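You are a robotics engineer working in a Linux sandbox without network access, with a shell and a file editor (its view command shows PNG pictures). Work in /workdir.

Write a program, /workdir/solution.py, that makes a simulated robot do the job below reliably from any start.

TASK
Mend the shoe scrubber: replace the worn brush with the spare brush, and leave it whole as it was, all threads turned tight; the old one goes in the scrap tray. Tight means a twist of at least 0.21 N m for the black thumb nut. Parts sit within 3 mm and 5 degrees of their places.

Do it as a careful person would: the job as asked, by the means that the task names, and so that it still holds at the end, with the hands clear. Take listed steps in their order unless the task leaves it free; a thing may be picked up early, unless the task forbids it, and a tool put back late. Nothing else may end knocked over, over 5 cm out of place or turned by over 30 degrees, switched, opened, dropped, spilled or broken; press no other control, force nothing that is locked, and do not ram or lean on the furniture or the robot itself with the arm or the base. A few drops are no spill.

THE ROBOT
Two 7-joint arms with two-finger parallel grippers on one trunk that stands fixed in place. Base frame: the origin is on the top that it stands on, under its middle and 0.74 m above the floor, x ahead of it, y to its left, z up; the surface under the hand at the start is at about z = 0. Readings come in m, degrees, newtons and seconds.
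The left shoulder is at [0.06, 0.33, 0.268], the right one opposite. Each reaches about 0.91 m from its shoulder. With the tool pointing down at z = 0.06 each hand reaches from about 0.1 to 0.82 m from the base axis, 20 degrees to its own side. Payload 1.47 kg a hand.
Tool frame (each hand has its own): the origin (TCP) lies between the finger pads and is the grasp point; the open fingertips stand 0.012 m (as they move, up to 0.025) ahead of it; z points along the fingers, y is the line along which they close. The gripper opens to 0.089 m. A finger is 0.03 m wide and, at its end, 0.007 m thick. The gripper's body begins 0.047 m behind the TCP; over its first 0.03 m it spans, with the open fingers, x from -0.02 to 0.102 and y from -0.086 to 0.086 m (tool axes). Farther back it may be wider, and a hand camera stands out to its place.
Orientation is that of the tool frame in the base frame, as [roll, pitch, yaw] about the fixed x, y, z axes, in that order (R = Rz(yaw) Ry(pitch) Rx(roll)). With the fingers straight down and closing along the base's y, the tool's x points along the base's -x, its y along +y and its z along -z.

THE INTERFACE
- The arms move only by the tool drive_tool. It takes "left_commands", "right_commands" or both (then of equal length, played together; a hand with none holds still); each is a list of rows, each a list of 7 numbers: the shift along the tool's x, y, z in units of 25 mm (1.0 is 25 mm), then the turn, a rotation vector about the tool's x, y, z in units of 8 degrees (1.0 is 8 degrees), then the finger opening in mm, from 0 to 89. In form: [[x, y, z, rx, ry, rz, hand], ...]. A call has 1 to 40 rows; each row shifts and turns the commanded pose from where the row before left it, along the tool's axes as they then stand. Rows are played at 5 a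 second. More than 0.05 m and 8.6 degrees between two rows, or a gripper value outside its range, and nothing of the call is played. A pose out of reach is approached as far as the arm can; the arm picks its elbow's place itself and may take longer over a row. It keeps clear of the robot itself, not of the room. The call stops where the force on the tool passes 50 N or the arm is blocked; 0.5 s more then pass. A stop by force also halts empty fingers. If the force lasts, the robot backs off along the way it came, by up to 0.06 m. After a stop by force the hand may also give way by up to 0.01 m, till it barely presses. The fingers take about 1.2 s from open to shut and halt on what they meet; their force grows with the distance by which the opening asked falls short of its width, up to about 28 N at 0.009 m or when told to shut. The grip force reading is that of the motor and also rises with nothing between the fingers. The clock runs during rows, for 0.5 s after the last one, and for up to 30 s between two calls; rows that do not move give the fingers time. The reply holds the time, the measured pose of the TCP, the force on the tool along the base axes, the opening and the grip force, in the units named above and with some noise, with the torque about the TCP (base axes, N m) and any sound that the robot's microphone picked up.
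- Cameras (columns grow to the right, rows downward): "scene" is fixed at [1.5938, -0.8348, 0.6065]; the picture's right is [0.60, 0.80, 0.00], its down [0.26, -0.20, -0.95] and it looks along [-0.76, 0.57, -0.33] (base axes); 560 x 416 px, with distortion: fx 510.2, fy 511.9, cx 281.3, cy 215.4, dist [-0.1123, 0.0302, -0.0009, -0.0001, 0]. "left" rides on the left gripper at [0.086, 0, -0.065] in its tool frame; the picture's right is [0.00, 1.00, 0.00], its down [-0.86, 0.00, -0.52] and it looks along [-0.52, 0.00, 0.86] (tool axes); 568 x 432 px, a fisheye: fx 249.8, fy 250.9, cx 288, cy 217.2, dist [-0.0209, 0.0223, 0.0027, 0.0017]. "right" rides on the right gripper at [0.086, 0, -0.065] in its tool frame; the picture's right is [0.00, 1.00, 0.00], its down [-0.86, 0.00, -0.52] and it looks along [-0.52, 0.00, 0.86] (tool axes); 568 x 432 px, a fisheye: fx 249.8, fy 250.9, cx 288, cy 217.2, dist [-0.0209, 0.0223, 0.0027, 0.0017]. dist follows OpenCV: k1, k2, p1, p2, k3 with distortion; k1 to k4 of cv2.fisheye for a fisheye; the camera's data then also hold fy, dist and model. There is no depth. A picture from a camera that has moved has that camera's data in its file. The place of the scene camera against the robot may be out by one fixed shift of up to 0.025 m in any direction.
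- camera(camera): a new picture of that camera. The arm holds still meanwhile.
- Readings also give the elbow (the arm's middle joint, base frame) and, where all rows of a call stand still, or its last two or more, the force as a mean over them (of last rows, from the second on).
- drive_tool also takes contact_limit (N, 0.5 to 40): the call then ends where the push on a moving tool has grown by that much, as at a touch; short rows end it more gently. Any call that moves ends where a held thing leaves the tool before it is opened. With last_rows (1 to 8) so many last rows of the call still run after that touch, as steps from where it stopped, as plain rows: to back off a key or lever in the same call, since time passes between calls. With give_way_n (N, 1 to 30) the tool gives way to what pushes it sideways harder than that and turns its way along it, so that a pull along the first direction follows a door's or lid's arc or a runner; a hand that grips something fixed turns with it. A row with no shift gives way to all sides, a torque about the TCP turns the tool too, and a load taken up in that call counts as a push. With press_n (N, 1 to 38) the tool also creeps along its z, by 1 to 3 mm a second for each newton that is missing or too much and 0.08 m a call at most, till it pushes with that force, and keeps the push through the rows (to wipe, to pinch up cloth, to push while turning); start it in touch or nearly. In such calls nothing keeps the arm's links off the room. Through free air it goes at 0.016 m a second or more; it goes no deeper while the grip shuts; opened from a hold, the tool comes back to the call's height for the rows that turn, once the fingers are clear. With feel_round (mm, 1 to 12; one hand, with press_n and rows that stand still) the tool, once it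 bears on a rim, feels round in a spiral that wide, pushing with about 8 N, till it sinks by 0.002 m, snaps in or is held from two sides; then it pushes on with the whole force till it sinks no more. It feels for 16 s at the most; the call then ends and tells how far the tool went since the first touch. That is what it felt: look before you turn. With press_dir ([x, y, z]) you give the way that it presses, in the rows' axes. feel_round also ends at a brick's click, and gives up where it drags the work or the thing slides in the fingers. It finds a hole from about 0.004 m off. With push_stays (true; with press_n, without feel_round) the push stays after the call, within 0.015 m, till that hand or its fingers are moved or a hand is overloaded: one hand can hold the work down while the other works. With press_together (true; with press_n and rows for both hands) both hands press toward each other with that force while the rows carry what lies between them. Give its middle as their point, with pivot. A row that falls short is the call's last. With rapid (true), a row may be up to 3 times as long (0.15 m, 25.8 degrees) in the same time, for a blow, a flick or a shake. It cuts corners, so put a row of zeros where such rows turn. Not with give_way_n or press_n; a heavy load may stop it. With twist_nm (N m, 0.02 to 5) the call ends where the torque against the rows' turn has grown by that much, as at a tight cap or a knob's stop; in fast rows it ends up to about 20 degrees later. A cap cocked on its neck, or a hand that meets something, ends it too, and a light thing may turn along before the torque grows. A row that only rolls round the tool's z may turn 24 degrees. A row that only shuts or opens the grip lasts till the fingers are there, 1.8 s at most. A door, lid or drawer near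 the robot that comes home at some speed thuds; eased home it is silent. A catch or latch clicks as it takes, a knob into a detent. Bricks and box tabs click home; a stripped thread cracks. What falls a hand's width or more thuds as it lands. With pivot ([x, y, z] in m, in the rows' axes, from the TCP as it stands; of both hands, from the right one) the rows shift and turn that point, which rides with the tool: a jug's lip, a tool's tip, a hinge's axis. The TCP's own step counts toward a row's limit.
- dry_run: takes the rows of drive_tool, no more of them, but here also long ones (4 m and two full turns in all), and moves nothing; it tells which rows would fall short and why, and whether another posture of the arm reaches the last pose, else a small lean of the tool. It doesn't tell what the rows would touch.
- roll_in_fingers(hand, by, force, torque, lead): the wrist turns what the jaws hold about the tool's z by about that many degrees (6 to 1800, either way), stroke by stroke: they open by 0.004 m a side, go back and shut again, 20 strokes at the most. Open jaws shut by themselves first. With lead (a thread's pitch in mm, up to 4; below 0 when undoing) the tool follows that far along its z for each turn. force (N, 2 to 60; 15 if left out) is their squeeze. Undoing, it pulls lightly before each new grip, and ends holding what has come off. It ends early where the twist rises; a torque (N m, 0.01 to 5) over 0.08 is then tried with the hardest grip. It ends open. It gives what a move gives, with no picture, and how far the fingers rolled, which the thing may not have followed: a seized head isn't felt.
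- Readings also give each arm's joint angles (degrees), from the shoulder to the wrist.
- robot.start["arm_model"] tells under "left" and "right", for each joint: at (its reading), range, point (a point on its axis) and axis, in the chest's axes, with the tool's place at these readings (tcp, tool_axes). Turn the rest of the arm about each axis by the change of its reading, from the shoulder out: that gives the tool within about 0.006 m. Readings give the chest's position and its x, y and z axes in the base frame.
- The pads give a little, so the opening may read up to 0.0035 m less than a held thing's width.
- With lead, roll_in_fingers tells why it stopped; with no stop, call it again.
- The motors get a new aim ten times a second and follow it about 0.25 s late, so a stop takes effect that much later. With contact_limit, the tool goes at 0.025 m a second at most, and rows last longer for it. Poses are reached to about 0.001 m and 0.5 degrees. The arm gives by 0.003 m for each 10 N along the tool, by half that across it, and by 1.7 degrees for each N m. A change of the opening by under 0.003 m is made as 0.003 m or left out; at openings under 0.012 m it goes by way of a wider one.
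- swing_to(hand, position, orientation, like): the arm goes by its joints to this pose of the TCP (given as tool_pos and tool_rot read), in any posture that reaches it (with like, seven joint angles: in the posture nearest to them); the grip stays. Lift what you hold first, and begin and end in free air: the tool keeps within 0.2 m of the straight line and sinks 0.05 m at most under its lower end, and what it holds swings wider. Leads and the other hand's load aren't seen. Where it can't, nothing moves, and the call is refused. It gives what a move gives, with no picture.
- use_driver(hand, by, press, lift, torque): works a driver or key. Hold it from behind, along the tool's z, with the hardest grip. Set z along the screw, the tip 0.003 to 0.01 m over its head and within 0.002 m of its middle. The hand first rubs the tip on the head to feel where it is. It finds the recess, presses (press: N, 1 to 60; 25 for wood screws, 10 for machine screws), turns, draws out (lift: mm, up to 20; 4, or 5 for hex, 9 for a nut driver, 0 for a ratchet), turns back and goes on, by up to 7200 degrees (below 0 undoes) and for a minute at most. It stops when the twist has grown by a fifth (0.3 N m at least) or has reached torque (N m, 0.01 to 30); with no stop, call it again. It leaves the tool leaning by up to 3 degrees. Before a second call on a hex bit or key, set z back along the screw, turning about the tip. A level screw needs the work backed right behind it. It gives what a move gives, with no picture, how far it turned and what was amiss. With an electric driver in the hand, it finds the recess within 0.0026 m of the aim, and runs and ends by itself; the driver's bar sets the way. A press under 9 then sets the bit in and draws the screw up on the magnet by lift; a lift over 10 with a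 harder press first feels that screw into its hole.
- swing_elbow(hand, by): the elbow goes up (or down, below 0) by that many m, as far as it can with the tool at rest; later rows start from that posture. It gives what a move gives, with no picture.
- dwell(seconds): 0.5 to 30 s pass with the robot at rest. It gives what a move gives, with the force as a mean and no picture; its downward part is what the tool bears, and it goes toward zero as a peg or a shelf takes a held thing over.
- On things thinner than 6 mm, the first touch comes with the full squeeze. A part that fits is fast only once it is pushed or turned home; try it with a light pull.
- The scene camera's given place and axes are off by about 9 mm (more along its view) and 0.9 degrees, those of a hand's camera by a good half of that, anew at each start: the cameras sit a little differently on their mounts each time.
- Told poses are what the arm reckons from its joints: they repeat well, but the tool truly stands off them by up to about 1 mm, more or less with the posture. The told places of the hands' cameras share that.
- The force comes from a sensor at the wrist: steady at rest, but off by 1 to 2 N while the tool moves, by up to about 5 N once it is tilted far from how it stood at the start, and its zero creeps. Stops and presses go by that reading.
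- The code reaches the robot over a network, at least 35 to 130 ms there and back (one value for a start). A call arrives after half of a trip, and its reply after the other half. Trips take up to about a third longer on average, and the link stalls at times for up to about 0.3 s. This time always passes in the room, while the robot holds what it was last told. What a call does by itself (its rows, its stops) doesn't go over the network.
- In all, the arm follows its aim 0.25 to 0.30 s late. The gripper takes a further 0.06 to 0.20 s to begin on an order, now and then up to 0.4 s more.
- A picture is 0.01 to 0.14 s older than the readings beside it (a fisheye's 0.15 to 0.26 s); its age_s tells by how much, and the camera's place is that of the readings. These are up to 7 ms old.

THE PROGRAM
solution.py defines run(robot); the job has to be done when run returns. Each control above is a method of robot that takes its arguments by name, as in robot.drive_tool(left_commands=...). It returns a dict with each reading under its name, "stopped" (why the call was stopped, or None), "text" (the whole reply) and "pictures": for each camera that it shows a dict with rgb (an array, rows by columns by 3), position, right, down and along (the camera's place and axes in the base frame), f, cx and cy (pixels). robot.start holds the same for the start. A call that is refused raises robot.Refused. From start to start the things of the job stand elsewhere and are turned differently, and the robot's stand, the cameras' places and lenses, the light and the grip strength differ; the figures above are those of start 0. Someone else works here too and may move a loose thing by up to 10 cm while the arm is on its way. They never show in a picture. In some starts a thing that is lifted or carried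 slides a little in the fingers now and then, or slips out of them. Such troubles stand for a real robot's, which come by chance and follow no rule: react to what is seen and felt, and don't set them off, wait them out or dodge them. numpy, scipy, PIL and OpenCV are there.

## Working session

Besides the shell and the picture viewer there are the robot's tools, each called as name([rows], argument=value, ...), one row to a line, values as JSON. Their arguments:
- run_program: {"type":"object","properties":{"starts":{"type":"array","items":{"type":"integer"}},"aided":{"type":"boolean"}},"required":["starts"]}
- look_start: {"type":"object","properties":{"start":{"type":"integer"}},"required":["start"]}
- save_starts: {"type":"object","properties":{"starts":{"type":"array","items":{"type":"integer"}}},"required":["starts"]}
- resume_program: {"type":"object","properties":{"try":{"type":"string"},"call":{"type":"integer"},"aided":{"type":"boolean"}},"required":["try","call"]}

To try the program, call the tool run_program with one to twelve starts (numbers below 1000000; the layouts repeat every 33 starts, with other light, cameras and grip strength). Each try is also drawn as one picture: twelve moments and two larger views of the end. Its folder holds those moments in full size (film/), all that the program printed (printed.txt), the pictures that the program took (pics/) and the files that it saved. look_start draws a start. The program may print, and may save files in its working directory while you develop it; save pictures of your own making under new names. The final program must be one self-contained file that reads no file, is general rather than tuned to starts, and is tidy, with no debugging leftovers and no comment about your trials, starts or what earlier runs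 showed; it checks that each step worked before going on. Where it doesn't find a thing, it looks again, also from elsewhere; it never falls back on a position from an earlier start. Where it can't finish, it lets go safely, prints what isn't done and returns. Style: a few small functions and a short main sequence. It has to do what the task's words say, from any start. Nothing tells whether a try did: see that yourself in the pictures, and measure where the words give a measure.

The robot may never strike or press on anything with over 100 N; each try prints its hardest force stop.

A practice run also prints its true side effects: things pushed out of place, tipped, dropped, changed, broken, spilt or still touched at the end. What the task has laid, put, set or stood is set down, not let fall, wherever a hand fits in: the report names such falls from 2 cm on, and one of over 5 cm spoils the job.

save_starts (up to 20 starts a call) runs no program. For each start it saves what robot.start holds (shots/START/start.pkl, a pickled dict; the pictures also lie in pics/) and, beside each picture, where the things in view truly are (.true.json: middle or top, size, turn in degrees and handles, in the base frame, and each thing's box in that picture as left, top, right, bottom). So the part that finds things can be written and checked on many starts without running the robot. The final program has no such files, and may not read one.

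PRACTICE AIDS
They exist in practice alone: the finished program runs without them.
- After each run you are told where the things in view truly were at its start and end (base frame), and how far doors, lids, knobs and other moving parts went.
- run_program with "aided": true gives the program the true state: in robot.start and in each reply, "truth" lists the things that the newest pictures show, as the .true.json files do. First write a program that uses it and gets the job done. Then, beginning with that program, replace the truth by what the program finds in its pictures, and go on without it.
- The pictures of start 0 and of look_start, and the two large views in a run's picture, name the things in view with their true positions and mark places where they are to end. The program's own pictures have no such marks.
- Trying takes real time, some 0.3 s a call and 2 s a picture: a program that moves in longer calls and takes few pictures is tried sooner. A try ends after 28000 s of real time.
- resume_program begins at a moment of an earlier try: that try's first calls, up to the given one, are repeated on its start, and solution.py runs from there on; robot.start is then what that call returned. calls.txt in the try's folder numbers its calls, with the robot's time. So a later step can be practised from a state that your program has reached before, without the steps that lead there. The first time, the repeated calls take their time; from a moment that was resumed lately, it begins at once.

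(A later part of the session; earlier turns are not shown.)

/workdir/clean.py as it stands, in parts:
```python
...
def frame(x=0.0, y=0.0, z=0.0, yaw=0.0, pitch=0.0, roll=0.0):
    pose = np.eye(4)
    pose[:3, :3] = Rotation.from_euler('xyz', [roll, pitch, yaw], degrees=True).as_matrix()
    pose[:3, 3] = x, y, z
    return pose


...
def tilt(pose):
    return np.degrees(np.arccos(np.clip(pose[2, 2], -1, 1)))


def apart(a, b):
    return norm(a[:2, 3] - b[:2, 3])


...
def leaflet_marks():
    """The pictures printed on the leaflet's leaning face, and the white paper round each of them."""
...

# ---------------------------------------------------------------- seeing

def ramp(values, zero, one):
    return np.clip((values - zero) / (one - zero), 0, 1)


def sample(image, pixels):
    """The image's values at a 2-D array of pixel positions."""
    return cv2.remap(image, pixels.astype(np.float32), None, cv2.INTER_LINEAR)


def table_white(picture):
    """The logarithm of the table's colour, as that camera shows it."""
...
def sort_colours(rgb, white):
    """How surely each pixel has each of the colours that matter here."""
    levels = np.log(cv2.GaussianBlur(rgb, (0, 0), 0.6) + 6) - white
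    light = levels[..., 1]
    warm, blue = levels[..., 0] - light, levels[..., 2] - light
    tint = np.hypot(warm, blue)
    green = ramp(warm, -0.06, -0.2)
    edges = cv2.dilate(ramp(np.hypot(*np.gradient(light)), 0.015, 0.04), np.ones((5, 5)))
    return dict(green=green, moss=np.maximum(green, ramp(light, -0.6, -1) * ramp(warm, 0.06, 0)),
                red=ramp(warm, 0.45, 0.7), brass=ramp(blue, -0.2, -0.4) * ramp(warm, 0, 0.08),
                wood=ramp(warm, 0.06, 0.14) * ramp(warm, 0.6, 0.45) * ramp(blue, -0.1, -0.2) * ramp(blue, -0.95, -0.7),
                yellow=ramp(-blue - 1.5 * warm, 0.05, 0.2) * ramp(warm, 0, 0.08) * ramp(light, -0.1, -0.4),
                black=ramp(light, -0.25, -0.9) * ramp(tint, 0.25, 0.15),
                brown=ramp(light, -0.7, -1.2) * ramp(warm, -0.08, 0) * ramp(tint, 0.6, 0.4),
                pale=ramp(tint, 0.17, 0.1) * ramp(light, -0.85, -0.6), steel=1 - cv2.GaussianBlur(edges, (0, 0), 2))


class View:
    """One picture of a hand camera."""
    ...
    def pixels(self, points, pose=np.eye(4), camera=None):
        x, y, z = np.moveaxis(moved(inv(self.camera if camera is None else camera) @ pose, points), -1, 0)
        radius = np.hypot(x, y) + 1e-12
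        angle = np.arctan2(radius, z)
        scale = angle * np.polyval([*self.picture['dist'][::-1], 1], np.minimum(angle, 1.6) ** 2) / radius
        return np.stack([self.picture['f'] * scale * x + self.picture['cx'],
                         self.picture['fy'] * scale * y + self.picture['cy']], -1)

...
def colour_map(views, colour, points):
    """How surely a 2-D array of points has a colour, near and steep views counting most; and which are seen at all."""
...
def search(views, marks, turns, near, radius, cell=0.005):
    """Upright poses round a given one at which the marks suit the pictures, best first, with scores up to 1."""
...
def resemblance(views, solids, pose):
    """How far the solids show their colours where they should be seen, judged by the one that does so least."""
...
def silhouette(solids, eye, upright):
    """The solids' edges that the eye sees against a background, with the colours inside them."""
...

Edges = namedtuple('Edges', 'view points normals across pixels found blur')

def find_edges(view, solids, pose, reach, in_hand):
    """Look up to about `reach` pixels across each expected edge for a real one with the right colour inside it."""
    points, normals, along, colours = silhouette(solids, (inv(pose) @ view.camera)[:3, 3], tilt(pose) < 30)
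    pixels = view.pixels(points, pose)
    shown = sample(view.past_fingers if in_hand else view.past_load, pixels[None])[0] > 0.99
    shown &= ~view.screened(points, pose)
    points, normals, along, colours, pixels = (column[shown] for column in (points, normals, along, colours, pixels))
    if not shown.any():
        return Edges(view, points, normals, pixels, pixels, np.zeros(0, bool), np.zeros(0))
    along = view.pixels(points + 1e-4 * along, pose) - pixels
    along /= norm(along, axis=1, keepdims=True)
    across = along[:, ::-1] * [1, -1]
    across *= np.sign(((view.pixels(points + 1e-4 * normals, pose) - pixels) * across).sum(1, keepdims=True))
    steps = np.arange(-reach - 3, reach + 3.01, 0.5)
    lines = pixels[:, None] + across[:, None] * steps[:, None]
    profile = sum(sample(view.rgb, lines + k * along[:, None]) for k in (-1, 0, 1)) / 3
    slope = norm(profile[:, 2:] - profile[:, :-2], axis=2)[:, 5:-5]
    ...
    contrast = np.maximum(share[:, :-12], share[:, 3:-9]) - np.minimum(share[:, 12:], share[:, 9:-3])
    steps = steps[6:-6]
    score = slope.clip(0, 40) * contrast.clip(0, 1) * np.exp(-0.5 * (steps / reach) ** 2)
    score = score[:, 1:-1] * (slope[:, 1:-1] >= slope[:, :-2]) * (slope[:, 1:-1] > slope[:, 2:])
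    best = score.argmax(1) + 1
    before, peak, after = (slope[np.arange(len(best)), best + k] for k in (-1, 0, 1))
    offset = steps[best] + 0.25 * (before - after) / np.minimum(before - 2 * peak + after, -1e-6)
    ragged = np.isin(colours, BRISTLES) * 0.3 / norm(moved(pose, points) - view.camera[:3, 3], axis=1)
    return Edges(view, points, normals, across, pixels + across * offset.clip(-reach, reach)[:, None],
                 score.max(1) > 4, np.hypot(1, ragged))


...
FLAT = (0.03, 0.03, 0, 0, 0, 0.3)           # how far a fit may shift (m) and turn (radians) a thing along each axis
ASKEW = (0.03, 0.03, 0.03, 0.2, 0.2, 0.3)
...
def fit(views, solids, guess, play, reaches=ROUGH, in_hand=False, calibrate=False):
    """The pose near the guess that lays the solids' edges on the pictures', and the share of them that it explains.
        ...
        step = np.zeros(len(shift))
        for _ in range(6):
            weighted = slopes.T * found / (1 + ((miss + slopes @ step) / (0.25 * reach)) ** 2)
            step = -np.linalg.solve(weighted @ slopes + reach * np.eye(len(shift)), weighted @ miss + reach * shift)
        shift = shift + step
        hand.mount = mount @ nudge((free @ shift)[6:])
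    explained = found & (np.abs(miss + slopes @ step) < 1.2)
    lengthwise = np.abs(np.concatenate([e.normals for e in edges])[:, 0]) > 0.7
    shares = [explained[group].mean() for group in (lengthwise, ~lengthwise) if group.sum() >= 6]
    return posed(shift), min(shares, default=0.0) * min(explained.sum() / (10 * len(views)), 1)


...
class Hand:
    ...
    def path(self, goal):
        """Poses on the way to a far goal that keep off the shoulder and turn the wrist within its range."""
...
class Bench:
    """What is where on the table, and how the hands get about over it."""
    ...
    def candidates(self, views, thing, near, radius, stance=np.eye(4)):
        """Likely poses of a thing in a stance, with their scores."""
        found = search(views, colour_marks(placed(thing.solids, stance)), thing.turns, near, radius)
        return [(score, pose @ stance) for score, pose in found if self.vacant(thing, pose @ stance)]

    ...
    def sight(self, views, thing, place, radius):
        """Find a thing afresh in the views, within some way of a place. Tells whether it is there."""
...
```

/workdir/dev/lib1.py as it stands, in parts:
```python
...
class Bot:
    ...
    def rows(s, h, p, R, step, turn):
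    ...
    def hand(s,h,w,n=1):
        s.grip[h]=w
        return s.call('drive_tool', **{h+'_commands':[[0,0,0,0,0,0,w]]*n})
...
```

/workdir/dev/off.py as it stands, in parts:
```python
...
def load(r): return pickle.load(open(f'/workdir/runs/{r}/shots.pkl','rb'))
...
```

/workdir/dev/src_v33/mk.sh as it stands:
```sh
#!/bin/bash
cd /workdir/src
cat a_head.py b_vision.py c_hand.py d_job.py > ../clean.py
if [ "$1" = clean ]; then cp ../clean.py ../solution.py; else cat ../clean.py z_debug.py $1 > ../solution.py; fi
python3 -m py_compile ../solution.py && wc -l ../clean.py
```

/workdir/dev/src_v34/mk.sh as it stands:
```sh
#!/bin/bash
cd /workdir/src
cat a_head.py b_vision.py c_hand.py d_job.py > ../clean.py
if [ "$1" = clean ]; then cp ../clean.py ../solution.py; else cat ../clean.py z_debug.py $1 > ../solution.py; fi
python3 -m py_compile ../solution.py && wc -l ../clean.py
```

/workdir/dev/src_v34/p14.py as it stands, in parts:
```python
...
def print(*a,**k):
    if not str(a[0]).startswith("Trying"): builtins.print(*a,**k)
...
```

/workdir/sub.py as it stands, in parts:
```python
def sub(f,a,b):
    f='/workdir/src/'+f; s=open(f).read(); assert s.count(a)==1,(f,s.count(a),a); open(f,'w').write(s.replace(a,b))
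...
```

```bash
cd /workdir; cat dev/hyp.py | head -50; cat > dev/ox.py <<'EOF'
import sys,json,cv2,time; sys.path.insert(0,'/workdir')
from clean import *
import clean
D='/workdir/runs/034_start508/pics/'
def pic(k,h='right'):
    p=json.load(open(D+'%03d_%s.json'%(k,h))); p['rgb']=cv2.imread(D+'%03d_%s.png'%(k,h))[...,::-1].copy(); return p
def sh(T): return '(%.1f %.1f %.1f|%.1f %.1f %.1f)'%(*(T[:3,3]*1000),*Rotation.from_matrix(T[:3,:3]).as_euler('xyz',degrees=True))
CAM=frame(0.086,0,-0.065); CAM[:3,:3]=Rotation.from_matrix(np.c_[[0,1,0],[-.8545,0,-.5195],[-.5195,0,.8545]]).as_matrix()
class R: start=dict(pictures={h:pic(0,h) for h in('left','right')},left_gripper_width=.088,right_gripper_width=.088)
def mkview(hand,k,w=0.07):
    p=pic(k,hand.name); c=frame(*p['position']); c[:3,:3]=Rotation.from_matrix(np.c_[p['right'],p['down'],p['along']]).as_matrix()
    t=c@inv(CAM); hand.readings={hand.name+'_tool_pos':t[:3,3],hand.name+'_tool_rot':Rotation.from_matrix(t[:3,:3]).as_euler('xyz',degrees=True),hand.name+'_gripper_width':w}
    return View(hand,p)
def bench():
    b=Bench(R); h=b.hands[1]
    b.scrubber.pose=frame(.221,.018,0,-117); b.tray.pose=frame(.39,-.326,0,-90); b.leaflet.pose=frame(.613,.016,0,-92); b.spare.pose=frame(.435,.345,.01,10)
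    V=[mkview(h,k,.088) for k in (23,26,28)]
    b.scrubber.pose,s=fit(V,b.scrubber.solids,b.scrubber.pose,FLAT,calibrate=True)
    return b,h,s
def breakdown(V,solids,pose):
    out={}
    for v in V:
        pts,nr,al,col=silhouette(solids,(inv(pose)@v.camera)[:3,3],tilt(pose)<30)
        e=find_edges(v,solids,pose,2,False)
        col=np.array([col[np.argmin(norm(pts-p,axis=1))] for p in e.points])
        ok=e.found&(np.abs(((v.pixels(e.points,pose)-e.pixels)*e.across).sum(1)/e.blur)<1.2)
        for c,o,n in zip(col,ok,e.normals): out.setdefault((str(c),'end' if abs(n[0])>.7 else 'side'),[]).append(o)
    return {k:'%d/%d'%(sum(v),len(v)) for k,v in sorted(out.items())}
if __name__=='__main__':
    b,h,s=bench(); print('white',np.exp(h.white)-6,'cal',s,sh(h.mount),sh(b.scrubber.pose))
    t=b.side_brushes[1]; b.scrubber.parts=[b.worn]
    true=frame(.583,-.362,0,135)@frame(0,.019)
    for ks in ([227],[231,235,237],[240,242,244]):
        V=[mkview(h,k) for k in ks]
        print(ks,'cands',[(round(float(s),2),sh(p)) for s,p in b.candidates(V,t,true,.12)[:2]])
        for play in (FLAT,ASKEW):
            p,s=fit(V,t.solids,true,play); print('  ',sh(p),'%.2f'%s,'res %.2f'%resemblance(V,t.solids,p),breakdown(V,t.solids,p))
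EOF
python3 dev/ox.py
```

```text
"""dump rated hypotheses for a set of fallen sightings"""
from sg import *
from collections import Counter
import multiprocessing as mp
cv2.setNumThreads(1)
def truth_of(g):
    tr=[x for x in g['truth'] if not (abs(x[0][2]-.093)<.003 and not x[2]) and not (abs(x[0][2]-.052)<.002 and not x[2])]
    tw=[(g["state"]["poses"][i]) for i in (6,7,8,9) if i!=g["index"] and i not in g["state"]["parts"] and g["state"]["poses"][i] is not None and (i<8)==(g["index"]<8) and g["index"]>5]
    tr=[x for x in tr if all(norm(np.array(x[0][:2])-p[:2,3])>0.025 for p in tw)]
    return min(tr,key=lambda x:norm(np.array(x[0][:2])-g['place'][:2,3])) if tr else None
def pick(pattern):
    C=Counter(); out=[]
    for d,k,g in cases(pattern):
        t=truth_of(g); inside=t and norm(np.array(t[0][:2])-g['place'][:2,3])<g['radius']
        if t and t[0][2]>0.12: continue
        key=(d,g['name'],(t[2],round(t[0][2],2)) if inside else None,g['radius']>0.25)
        C[key]+=1
        if C[key]<=(2 if not inside or 'spare' not in g['name'] else 1): out.append((d,k,g))
    return out
def parts(views,solids,pose):
    out={}
    for solid in (s for s in solids if s.colour in views[0].colours):
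        shown,seen,points=0,0,core(solid)
        for view in views:
            covered=hidden(points,(inv(pose)@view.camera)[:3,3],[s for s in solids if s is not solid])
            pixels=view.pixels(points,pose)[None]; w=sample(view.past_load,pixels)[0]*~covered
            shown+=sample(view.colours[solid.colour],pixels)[0]@w; seen+=w.sum()
        out[solid.colour]=(float(shown),float(seen))
    return out
def work(c):
    d,k,g=c; b,t,views=setup(d,g); tr=truth_of(g); H=[]; t0=time.time()
    near=frame(*g['place'][:2,3])
    for h in np.arange(0.003,0.1,0.015):
        for si,st in enumerate(t.stances):
            for rank,(score,guess) in enumerate(b.candidates(views,t,near,g['radius'],raised(st,h))[:5 if h<0.02 else 3]):
                for p in t.variations(guess):
                    q,s=fit(views,t.solids,p,ASKEW)
                    if s<0.3: continue
                    hs=np.sort(moved(q,t.skin)[:,2])
                    gap=b.gaps([q],np.pad(t.skin,((0,0),(0,1))),but=[t,b.stand,b.leaflet]).min()
                    e=(norm(np.array(tr[0])-moved(q,np.array(CEN[t.name])))*1000,tilt(q)-(tr[2] or 0)) if tr else (999,0)
                    H.append(dict(h=h,si=si,rank=rank,score=score,pose=q,share=s,res=parts(views,t.solids,q),low=hs[0],gap=gap,vac=b.vacant(t,q),e=e,
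                                  st=min(np.abs(hs-np.sort(moved(x,t.skin)[:,2])).mean() for x in t.stances)))
    inside=bool(tr and norm(np.array(tr[0][:2])-g['place'][:2,3])<g['radius'])
    return dict(d=d,k=k,name=g['name'],radius=g['radius'],place=g['place'],truth=tr,inside=inside,H=H,t=time.time()-t0)
if __name__=='__main__':
    L=pick(sys.argv[1]); print(len(L),flush=True); out=[]
    with mp.Pool(2) as P:
        for r in P.imap(work,L):
            out.append(r); pickle.dump(out,open(sys.argv[2],'wb'))
white [254.99997 254.99997 254.99997] cal 0.6013422818791946 (-0.5 0.4 -7.6|-0.1 0.5 0.3) (222.3 16.6 0.0|0.0 0.0 -116.9)
[227] cands [(0.65, '(569.6 -350.4 0.0|0.0 0.0 43.0)'), (0.44, '(629.6 -410.4 0.0|0.0 0.0 -133.0)')]
   (572.8 -371.3 0.0|0.0 0.0 142.6) 0.00 res 0.00 {('any', 'end'): '0/4', ('any', 'side'): '0/4', ('steel', 'end'): '0/4', ('steel', 'side'): '8/40', ('wood', 'end'): '0/4', ('wood', 'side'): '0/45'}
   (572.0 -371.7 -2.1|-0.9 -2.0 145.1) 0.00 res 0.00 {('any', 'side'): '0/4', ('steel', 'end'): '0/4', ('steel', 'side'): '9/41', ('wood', 'end'): '0/4', ('wood', 'side'): '1/45'}
[231, 235, 237] cands [(0.43, '(629.6 -410.4 0.0|0.0 0.0 -133.0)'), (0.43, '(574.6 -350.4 0.0|0.0 0.0 47.0)')]
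   (570.4 -364.9 0.0|0.0 0.0 131.4) 0.03 res 0.05 {('any', 'end'): '4/44', ('any', 'side'): '3/20', ('steel', 'end'): '0/42', ('steel', 'side'): '13/125', ('wood', 'end'): '0/12', ('wood', 'side'): '2/175'}
   (575.6 -371.0 -6.1|-0.9 -4.9 129.8) 0.03 res 0.05 {('any', 'end'): '3/44', ('any', 'side'): '4/20', ('steel', 'end'): '0/39', ('steel', 'side'): '19/125', ('wood', 'end'): '0/12', ('wood', 'side'): '3/177'}
[240, 242, 244] cands [(0.43, '(629.6 -410.4 0.0|0.0 0.0 -137.0)'), (0.38, '(569.6 -350.4 0.0|0.0 0.0 43.0)')]
   (570.8 -337.4 0.0|0.0 0.0 106.1) 0.08 res 0.01 {('any', 'end'): '8/48', ('any', 'side'): '5/24', ('steel', 'end'): '1/52', ('steel', 'side'): '22/135', ('wood', 'end'): '0/12', ('wood', 'side'): '3/220'}
   (567.3 -336.7 -8.6|-11.1 4.9 110.1) 0.09 res 0.05 {('any', 'end'): '9/32', ('any', 'side'): '7/20', ('steel', 'end'): '1/46', ('steel', 'side'): '22/131', ('wood', 'end'): '0/12', ('wood', 'side'): '1/181'}
```

```bash
cd /workdir; ls shots | wc -l; python3 - <<'EOF'
import glob,cv2,numpy as np
seen={}
for f in glob.glob('shots/*/pics/*_left.png')+glob.glob('shots/*/pics/*_right.png')+glob.glob('runs/*/pics/000_left.png')+glob.glob('runs/*/pics/000_right.png'):
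    st=f.split('/')[1].split('start')[-1]; h=f.split('_')[-1][:-4]
    im=cv2.imread(f)[60:330,120:450]
    seen[st,h]=((im.min(2)>=250).mean(),np.percentile(im[...,1],70))
print(len(seen)); 
L=sorted(seen.items(),key=lambda x:-x[1][1]); print([(k,round(v[0],2),v[1]) for k,v in L[:10]]); print([(k,v[1]) for k,v in L[-8:]])
EOF
```

```text
33
160
[(('508', 'right'), np.float64(0.57), np.float64(255.0)), (('103', 'left'), np.float64(0.04), np.float64(239.0)), (('314', 'left'), np.float64(0.01), np.float64(237.0)), (('300', 'right'), np.float64(0.04), np.float64(231.0)), (('19', 'left'), np.float64(0.01), np.float64(229.0)), (('118', 'right'), np.float64(0.0), np.float64(229.0)), (('429', 'left'), np.float64(0.0), np.float64(227.0)), (('17', 'left'), np.float64(0.0), np.float64(223.0)), (('24', 'right'), np.float64(0.0), np.float64(222.0)), (('498', 'left'), np.float64(0.0), np.float64(222.0))]
[(('10', 'left'), np.float64(165.0)), (('314', 'right'), np.float64(162.0)), (('12', 'left'), np.float64(159.0)), (('424', 'right'), np.float64(157.0)), (('28', 'right'), np.float64(155.0)), (('21', 'left'), np.float64(148.0)), (('11', 'left'), np.float64(147.0)), (('3', 'right'), np.float64(147.0))]
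```

```bash
cd /workdir; sed -i 's/true=frame(.583,-.362,0,135)@frame(0,.019)/true=frame(.583,-.362,0,45)@frame(0,.019)/' dev/ox.py; python3 dev/ox.py; cat >/tmp/q.py <<'EOF'
import sys; sys.path.insert(0,'/workdir/dev')
from ox import *
b,h,s=bench(); t=b.side_brushes[1]; true=frame(.583,-.362,0,45)@frame(0,.019)
V=[mkview(h,k) for k in (227,231,235,237)]; rows=[]
p,s=fit(V[1:],t.solids,true,FLAT)
for v in V:
    e=find_edges(v,t.solids,p,2,False); ok=e.found&(np.abs(((v.pixels(e.points,p)-e.pixels)*e.across).sum(1)/e.blur)<1.2)
    c=v.pixels(np.array([[0,-.02,.03]]),p)[0].astype(int); x0,y0=max(c[0]-110,0),max(c[1]-110,0)
    ims=[]
    for base in (v.picture['rgb'][...,::-1],np.dstack([v.colours['wood']*255]*3).astype(np.uint8)):
        im=cv2.resize(base[y0:y0+220,x0:x0+220],None,fx=2,fy=2,interpolation=cv2.INTER_LINEAR)
        for q,o in zip(v.pixels(e.points,p),ok): cv2.circle(im,tuple(((q-[x0,y0]+.5)*2).astype(int)),1,(0,200,0) if o else (0,0,255),-1)
        ims.append(im)
    rows.append(np.vstack(ims))
    w=v.pixels(np.array([[x,-.025,.0575] for x in (-.07,0,.07)]),p); print(sample(v.rgb,w[None])[0].round())
cv2.imwrite('/workdir/v/a.png',np.hstack(rows))
EOF
python3 /tmp/q.py
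```

```text
white [254.99997 254.99997 254.99997] cal 0.6013422818791946 (-0.5 0.4 -7.6|-0.1 0.5 0.3) (222.3 16.6 0.0|0.0 0.0 -116.9)
[227] cands [(0.68, '(569.6 -353.6 0.0|0.0 0.0 45.0)'), (0.49, '(629.6 -408.6 0.0|0.0 0.0 -135.0)')]
   (569.8 -350.3 0.0|0.0 0.0 45.2) 0.54 res 0.42 {('any', 'end'): '16/16', ('any', 'side'): '8/8', ('steel', 'end'): '16/19', ('steel', 'side'): '16/42', ('wood', 'end'): '4/4', ('wood', 'side'): '52/90'}
   (569.8 -350.1 0.9|0.2 -0.3 45.2) 0.54 res 0.42 {('any', 'end'): '16/16', ('any', 'side'): '8/8', ('steel', 'end'): '16/19', ('steel', 'side'): '15/42', ('wood', 'end'): '4/4', ('wood', 'side'): '53/90'}
[231, 235, 237] cands [(0.44, '(629.6 -408.6 0.0|0.0 0.0 -135.0)'), (0.43, '(569.6 -353.6 0.0|0.0 0.0 45.0)')]
   (570.9 -350.3 0.0|0.0 0.0 45.0) 0.39 res 0.35 {('any', 'end'): '38/48', ('any', 'side'): '21/24', ('steel', 'end'): '32/46', ('steel', 'side'): '51/124', ('wood', 'end'): '3/12', ('wood', 'side'): '55/174'}
   (572.5 -351.5 -5.6|-15.3 2.6 44.1) 0.48 res 0.36 {('any', 'end'): '12/16', ('any', 'side'): '6/8', ('steel', 'end'): '20/31', ('steel', 'side'): '45/86', ('wood', 'end'): '0/12', ('wood', 'side'): '81/181'}
[240, 242, 244] cands [(0.46, '(629.6 -408.6 0.0|0.0 0.0 -135.0)'), (0.4, '(569.6 -348.6 0.0|0.0 0.0 45.0)')]
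   (570.0 -350.5 0.0|0.0 0.0 45.1) 0.19 res 0.15 {('any', 'end'): '39/48', ('any', 'side'): '18/24', ('steel', 'end'): '12/48', ('steel', 'side'): '6/130', ('wood', 'end'): '0/12', ('wood', 'side'): '40/176'}
   (575.1 -352.5 -20.6|-15.1 -2.3 45.6) 0.25 res 0.50 {('any', 'end'): '10/24', ('any', 'side'): '6/12', ('steel', 'end'): '12/44', ('steel', 'side'): '11/131', ('wood', 'end'): '3/12', ('wood', 'side'): '3/137'}
[[254. 216. 145.]
 [254. 253. 173.]
 [255. 220. 145.]]
[[252. 230. 160.]
 [253. 252. 166.]
 [255. 255. 166.]]
[[251. 230. 151.]
 [255. 255. 173.]
 [254. 255. 193.]]
[[255. 239. 158.]
 [253. 253. 190.]
 [254. 253. 181.]]
```

View /workdir/v/a.png

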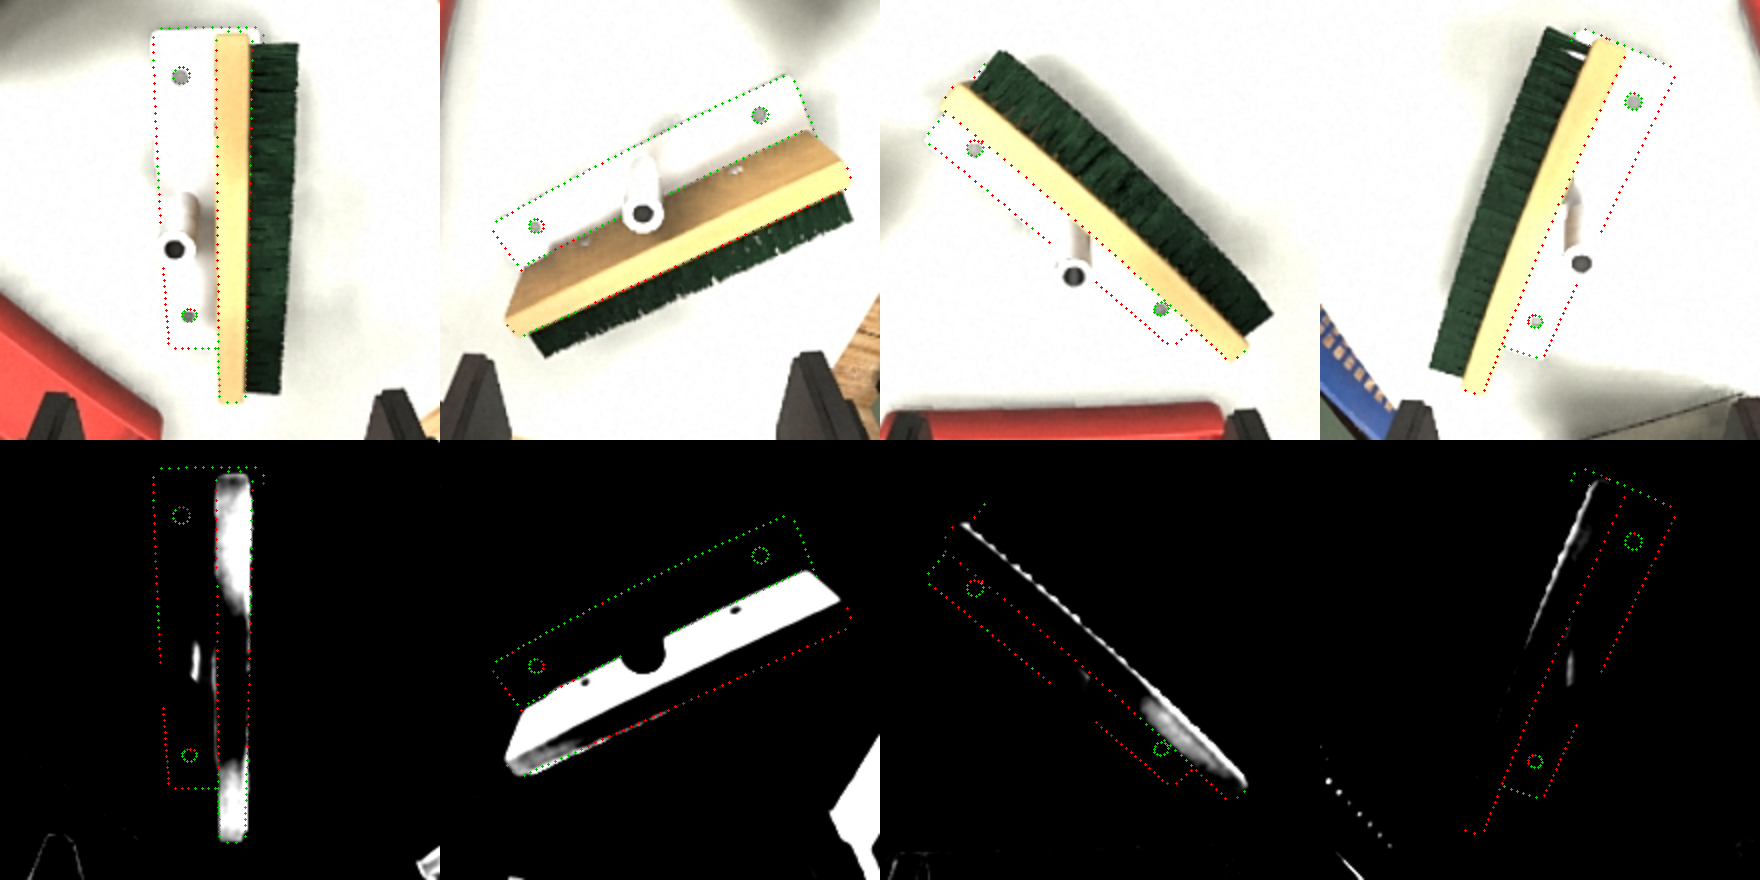

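```bash
cd /workdir; cat dev/sg.py; cp clean.py dev/clean_v34.py; cd src; PYTHONPATH=.. python3 - <<'EOF'
from sub import *
B='b_vision.py'
sub(B,"""# ---------------------------------------------------------------- seeing

""","""# ---------------------------------------------------------------- seeing

BURNT_OUT = 244     # a level this high may have been clipped by the camera


""")
sub(B,"""    tint = np.hypot(warm, blue)
    green""","""    warm = np.where(rgb[..., 0] > BURNT_OUT, np.maximum(warm, -blue / 2), warm)
    tint = np.hypot(warm, blue)
    green""")
sub(B,"'view points normals across pixels found blur')","'view points normals across pixels found telling blur')")
sub(B,"np.zeros(0, bool), np.zeros(0))","np.zeros(0, bool), np.zeros(0, bool), np.zeros(0))")
sub(B,"""    return Edges(view, points, normals, across, pixels + across * offset.clip(-reach, reach)[:, None],
                 score.max(1) > 4, np.hypot(1, ragged))""","""    found = score.max(1) > 4
    white_on_white = (colours == 'steel') & (profile.min((1, 2)) > BURNT_OUT - 10)
    return Edges(view, points, normals, across, pixels + across * offset.clip(-reach, reach)[:, None],
                 found, found | ~white_on_white, np.hypot(1, ragged))""")
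sub(B,"""    shares = [explained[group].mean() for group in (lengthwise, ~lengthwise) if group.sum() >= 6]
""","""    telling = np.concatenate([e.telling for e in edges])
    shares = [explained[group].mean() for group in (telling & lengthwise, telling & ~lengthwise) if group.sum() >= 6]
""")
EOF
./mk.sh clean; cd ..; python3 dev/ox.py
```

```text
"""offline replay of any-stance sightings"""
import sys,pickle,time,glob; sys.path.insert(0,'/workdir')
from mont import mont
exec(''.join(open(f'/workdir/src/{f}.py').read() for f in('a_head','b_vision','c_hand','d_job')))
def _bg(b,p,pose):
    w=b.ways_to_take(p,pose); return (w[0].effort,w[0].hand,w[0].grasp,w[0].direct) if w else (np.inf,None,None,False)
Bench.best_grasp=_bg
def sh(T): return '(%.0f %.0f %.0f|%.0f %.0f %.0f)'%(*(T[:3,3]*1000),*Rotation.from_matrix(T[:3,:3]).as_euler('xyz',degrees=True))
def _all(b): return [b.stand,b.leaflet,b.scrubber,b.tray,b.worn,b.spare,*b.nuts,*b.side_brushes]
CEN={'thumb nut':(0,0,.0105),'side brush':(0,-.019,.031),'worn brush':(0,0,.016),'spare brush':(0,0,.016)}
_c={}
class Rb: pass
def cases(pattern,level=False):
    for d in sorted(glob.glob(f'/workdir/runs/{pattern}')):
        try: G=pickle.load(open(d+'/sights.pkl','rb'))
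        except Exception: continue
        for k,g in enumerate(G):
            if g['level']==level and 'index' in g: yield d,k,g
def setup(d,g):
    if d not in _c: _c.clear(); _c[d]=pickle.load(open(d+'/shots.pkl','rb'))
    S=_c[d]; r=Rb(); first={n:next(s for s in S if s['cam']==n) for n in('left','right')}
    r.start={**first['left']['state'],'pictures':{n:first[n]['pic'] for n in first}}
    b=Bench(r); A=_all(b)
    for t,p in zip(A,g['state']['poses']): t.pose=p
    b.scrubber.parts=[A[i] for i in g['state']['parts']]
    views=[]
    for s in S[g['last']-g['n']:g['last']]:
        h=[h for h in b.hands if h.name==s['cam']][0]; h.readings=s['state']; h.mount=s['mount']
        views.append(View(h,s['pic']))
    t=A[g['index']]; t.level=g['level']
    return b,t,views
def err(t,g):
    c=moved(t.pose,np.array(CEN[t.name],float))
    if not g['truth']: return (np.nan,np.nan)
    tr=min(g['truth'],key=lambda x:norm(np.array(x[0])-c))
    return norm(np.array(tr[0])-c)*1000,tilt(t.pose)-(tr[2] or 0)
def draw(v,solids,pose,k=1,reach=2):
    im=cv2.resize(v.picture['rgb'],None,fx=k,fy=k,interpolation=cv2.INTER_CUBIC)
    e=find_edges(v,solids,pose,reach,False)
    for p in v.pixels(e.points,pose): cv2.circle(im,tuple(np.round((p+.5)*k-.5).astype(int)),1,(255,0,0),-1)
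    for p in e.pixels[e.found]: cv2.circle(im,tuple(np.round((p+.5)*k-.5).astype(int)),1,(0,255,255),-1)
    return im
if __name__=='__main__':
    for d,k,g in cases(sys.argv[1]):
        if len(sys.argv)>2 and sys.argv[2] not in g['name']: continue
        b,t,views=setup(d,g); t0=time.time()
        ok=b.sight(views,t,g['place'],g['radius']); e=err(t,g)
        near=min((norm(np.array(x[0][:2])-g['place'][:2,3]) for x in g['truth']),default=9)
        bad=(ok and (e[0]>6 or abs(e[1])>8)) or (not ok and near<g['radius'])
        print(d.split('/')[-1],k,g['name'],'r%.1f'%g['radius'],'d%.2f'%near,ok,sh(t.pose) if ok else '','err %.0f mm %.0f deg'%e if ok else '','%.0fs'%(time.time()-t0),'BAD' if bad else '',flush=True)
1366 ../clean.py
white [254.99997 254.99997 254.99997] cal 0.8236877523553163 (-0.5 0.3 -7.6|-0.1 0.5 0.3) (222.3 16.6 0.0|0.0 0.0 -116.9)
[227] cands [(0.95, '(569.6 -348.6 0.0|0.0 0.0 45.0)'), (0.51, '(604.6 -383.6 0.0|0.0 0.0 -135.0)')]
   (569.9 -350.3 0.0|0.0 0.0 45.2) 1.00 res 1.00 {('any', 'end'): '16/16', ('any', 'side'): '8/8', ('steel', 'end'): '16/19', ('steel', 'side'): '16/42', ('wood', 'end'): '4/4', ('wood', 'side'): '90/90'}
   (569.7 -350.0 0.5|0.3 0.0 45.2) 0.99 res 1.00 {('any', 'end'): '16/16', ('any', 'side'): '8/8', ('steel', 'end'): '16/19', ('steel', 'side'): '15/42', ('wood', 'end'): '4/4', ('wood', 'side'): '90/90'}
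[231, 235, 237] cands [(0.86, '(569.6 -353.6 0.0|0.0 0.0 45.0)'), (0.44, '(629.6 -408.6 0.0|0.0 0.0 -135.0)')]
   (570.9 -350.1 0.0|0.0 0.0 45.1) 0.88 res 0.94 {('any', 'end'): '42/48', ('any', 'side'): '21/24', ('steel', 'end'): '31/46', ('steel', 'side'): '53/124', ('wood', 'end'): '12/12', ('wood', 'side'): '167/174'}
   (570.9 -350.1 0.5|-0.2 -0.0 45.1) 0.89 res 0.95 {('any', 'end'): '44/48', ('any', 'side'): '20/24', ('steel', 'end'): '31/46', ('steel', 'side'): '57/124', ('wood', 'end'): '12/12', ('wood', 'side'): '167/174'}
[240, 242, 244] cands [(0.71, '(569.6 -348.6 0.0|0.0 0.0 45.0)'), (0.46, '(629.6 -408.6 0.0|0.0 0.0 -135.0)')]
   (570.2 -350.6 0.0|0.0 0.0 45.0) 0.75 res 0.74 {('any', 'end'): '37/48', ('any', 'side'): '17/24', ('steel', 'end'): '12/48', ('steel', 'side'): '6/130', ('wood', 'end'): '9/12', ('wood', 'side'): '166/176'}
   (570.3 -350.6 -0.7|0.0 -0.0 45.0) 0.76 res 0.73 {('any', 'end'): '39/48', ('any', 'side'): '16/24', ('steel', 'end'): '13/48', ('steel', 'side'): '6/130', ('wood', 'end'): '9/12', ('wood', 'side'): '164/176'}
```

```bash
cd /workdir; cat > dev/gain.py <<'EOF'
import sys,pickle,glob,time,importlib.util,numpy as np,cv2,multiprocessing as mp
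from numpy.linalg import norm
from collections import Counter
cv2.setNumThreads(1)
def load(p):
    s=importlib.util.spec_from_file_location('m',p); m=importlib.util.module_from_spec(s); s.loader.exec_module(m); return m
M={'old':load('/workdir/dev/clean_v34.py'),'new':load('/workdir/clean.py')}
def _all(b): return [b.stand,b.leaflet,b.scrubber,b.tray,b.worn,b.spare,*b.nuts,*b.side_brushes]
class Rb: pass
def work(a):
    d,ver,level=a; m=M[ver]; S=pickle.load(open(d+'/shots.pkl','rb')); G=pickle.load(open(d+'/sights.pkl','rb'))
    first={n:next(s for s in S if s['cam']==n) for n in('left','right')}
    gain={n:level/(np.exp(m.table_white(first[n]['pic'])[1])-6) if level else 1 for n in first}
    for s in S: s['pic']={**s['pic'],'rgb':np.clip(s['pic']['rgb']*gain[s['cam']],0,255).round().astype(np.uint8)}
    r=Rb(); r.start={**first['left']['state'],'pictures':{n:first[n]['pic'] for n in first}}
    b=m.Bench(r); A=_all(b); out=[]; errs=[]
    def view(s):
        h=[h for h in b.hands if h.name==s['cam']][0]; h.readings=s['state']; h.mount=s['mount']; return m.View(h,s['pic'])
    # survey
    V=[view(s) for s in S[:6]]; ref=G[0]['state']['poses']; b.hands[0].mount=b.hands[1].mount=np.eye(4)
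    f=[m.search(x,m.leaflet_marks(),(0,),m.TABLE,.6,.008) for x in (V,V[:3],V[3:])]; f=next((x[0] for x in f if x and x[0][0]>.68),None)
    if f is None or m.apart(f[1],ref[1])>.03: out.append('survey leaflet %s'%(f and round(m.apart(f[1],ref[1]),3)))
    for i,least in ((2,.25),(3,.4),(5,.4)):
        f=b.candidates(V,A[i],m.TABLE,.6)
        if not f or f[0][0]<least or m.apart(f[0][1],ref[i])>.03: out.append('survey %s %s'%(A[i].name,f and (round(float(f[0][0]),2),round(m.apart(f[0][1],ref[i]),3))))
    bare=((m.colour_map(V,'pale',b.grid)[0]>.6)&(b.grid[...,0]>.08)).sum()
    n=0
    for g in G:
        if not g['ok'] or g['n']!=1 or not g['level']: continue
        s=S[g['last']-1]
        if s['load']: continue
        for t,p in zip(A,g['state']['poses']): t.pose=p
        b.scrubber.parts=[A[i] for i in g['state']['parts']]; t=A[g['index']]; t.level=True; n+=1
        ok=b.sight([view(s)],t,g['place'],g['radius']); e=m.apart(t.pose,g['pose'])*1000
        if not ok or e>1.5: out.append('%s %s'%(t.name,'%.1fmm'%e if ok else 'LOST'))
        elif ok: errs.append(e)
    return '%s %s %s n%d bare%d maxerr %.1f %s'%(d[-3:],ver,level,n,bare,max(errs,default=0),dict(Counter(out)))
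if __name__=='__main__':
    L=[(d,v,l) for d in sorted(glob.glob('/workdir/runs/'+sys.argv[1])) for v,l in eval(sys.argv[2])]
    with mp.Pool(2) as P:
        for r in P.imap(work,L): print(r,flush=True)
EOF
time OMP_NUM_THREADS=1 OPENBLAS_NUM_THREADS=1 timeout 500 python3 dev/gain.py '033_start4[23][19]' "[('new',0),('old',280),('new',280),('new',320),('new',110)]"
```

```text
421 new 0 n15 bare7293 maxerr 0.0 {}
421 old 280 n15 bare7294 maxerr 0.2 {'side brush LOST': 1, 'scrap tray 1.8mm': 1}
421 new 280 n15 bare7279 maxerr 0.2 {'scrap tray 1.8mm': 1}
421 new 320 n15 bare7370 maxerr 0.4 {'scrap tray 1.9mm': 1}
421 new 110 n15 bare7306 maxerr 0.1 {}
429 new 0 n18 bare6661 maxerr 0.0 {'survey leaflet None': 1, 'survey spare brush (0.61, np.float64(0.376))': 1}
429 old 280 n18 bare6635 maxerr 0.3 {'survey leaflet None': 1, 'survey spare brush (0.56, np.float64(0.38))': 1, 'side brush LOST': 3}
429 new 280 n18 bare6630 maxerr 0.9 {'survey leaflet None': 1, 'survey spare brush (0.58, np.float64(0.38))': 1, 'side brush LOST': 1}
429 new 320 n18 bare6719 maxerr 0.6 {'survey leaflet None': 1, 'side brush LOST': 3, 'side brush 2.3mm': 1}
429 new 110 n18 bare6673 maxerr 0.2 {'survey leaflet None': 1, 'survey spare brush (0.64, np.float64(0.376))': 1}
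431 new 0 n16 bare7266 maxerr 0.3 {}
431 old 280 n16 bare7356 maxerr 0.9 {'side brush LOST': 3}
431 new 280 n16 bare7356 maxerr 0.9 {}
431 new 320 n16 bare7418 maxerr 1.0 {'side brush LOST': 2}
431 new 110 n16 bare7283 maxerr 0.1 {}
439 new 0 n15 bare7185 maxerr 0.0 {}
439 old 280 n15 bare6948 maxerr 0.3 {'survey scrubber (0.23, np.float64(0.003))': 1, 'side brush LOST': 1, 'scrap tray 2.6mm': 1}
439 new 280 n15 bare6929 maxerr 1.0 {'scrap tray 2.6mm': 1}
439 new 320 n15 bare7114 maxerr 1.3 {'scrap tray 3.4mm': 1}
439 new 110 n15 bare7233 maxerr 0.1 {}
real	0m53.468s
user	1m39.920s
sys	0m4.284s
```

```bash
cd /workdir; cat > /tmp/q2.py <<'EOF'
import sys; sys.path.insert(0,'/workdir/dev')
from gain import *
from gain import _all
m=M['new']; tiles=[]
for d,level in (('/workdir/runs/033_start429',280),('/workdir/runs/033_start429',320),('/workdir/runs/033_start431',320)):
    S=pickle.load(open(d+'/shots.pkl','rb')); G=pickle.load(open(d+'/sights.pkl','rb'))
    first={n:next(s for s in S if s['cam']==n) for n in('left','right')}
    gain={n:level/(np.exp(m.table_white(first[n]['pic'])[1])-6) for n in first}
    for s in S: s['pic']={**s['pic'],'rgb':np.clip(s['pic']['rgb']*gain[s['cam']],0,255).round().astype(np.uint8)}
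    r=Rb(); r.start={**first['left']['state'],'pictures':{n:first[n]['pic'] for n in first}}
    b=m.Bench(r); A=_all(b)
    for g in G:
        s=S[g['last']-1]
        if not g['ok'] or g['n']!=1 or not g['level'] or s['load'] or g['name']!='side brush': continue
        for t,p in zip(A,g['state']['poses']): t.pose=p
        b.scrubber.parts=[A[i] for i in g['state']['parts']]; t=A[g['index']]; t.level=True
        h=[h for h in b.hands if h.name==s['cam']][0]; h.readings=s['state']; h.mount=s['mount']; v=m.View(h,s['pic'])
        if b.sight([v],t,g['place'],g['radius']): continue
        p,sh=m.fit([v],t.solids,g['pose'],m.FLAT); e=m.find_edges(v,t.solids,p,2,False)
        print(d[-3:],level,'share %.2f'%sh,'err %.1f'%(1000*m.apart(p,g['pose'])),[round(float(x[0]),2) for x in b.candidates([v],t,g['pose'],.12)[:3]],m.sample(v.rgb,v.pixels(np.array([[x,-.025,.0575] for x in (-.07,0,.07)]),p)[None])[0].round().tolist())
        c=v.pixels(np.array([[0,-.02,.03]]),p)[0].astype(int); x0,y0=max(c[0]-110,0),max(c[1]-110,0)
        im=cv2.resize(v.picture['rgb'][y0:y0+220,x0:x0+220,::-1],(440,440))
        for q,o,tl in zip(v.pixels(e.points,p),e.found,e.telling): cv2.circle(im,tuple(((q-[x0,y0]+.5)*2).astype(int)),1,(0,200,0) if o else (0,0,255) if tl else (255,0,0),-1)
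        tiles.append(im)
tiles+=[tiles[0]*0]*(-len(tiles)%3)
cv2.imwrite('/workdir/v/a.png',np.vstack([np.hstack(tiles[i:i+3]) for i in range(0,len(tiles),3)]))
EOF
python3 /tmp/q2.py
```

```text
429 280 share 0.58 err 1.1 [0.96, 0.51, 0.48] [[255.0, 210.0, 146.0], [255.0, 235.0, 157.0], [255.0, 249.0, 171.0]]
429 320 share 0.54 err 0.6 [0.99, 0.51, 0.46] [[255.0, 223.0, 147.0], [255.0, 238.0, 153.0], [255.0, 253.0, 172.0]]
429 320 share 0.40 err 1.7 [0.93, 0.5, 0.44] [[255.0, 255.0, 200.0], [255.0, 255.0, 178.0], [255.0, 255.0, 173.0]]
429 320 share 0.60 err 0.8 [0.97, 0.5, 0.47] [[255.0, 255.0, 195.0], [255.0, 255.0, 173.0], [255.0, 255.0, 174.0]]
431 320 share 0.58 err 0.9 [0.72, 0.5] [[255.0, 255.0, 252.0], [255.0, 255.0, 218.0], [255.0, 255.0, 173.0]]
431 320 share 0.50 err 1.8 [0.76, 0.5, 0.27] [[255.0, 255.0, 205.0], [255.0, 236.0, 160.0], [255.0, 255.0, 231.0]]
```

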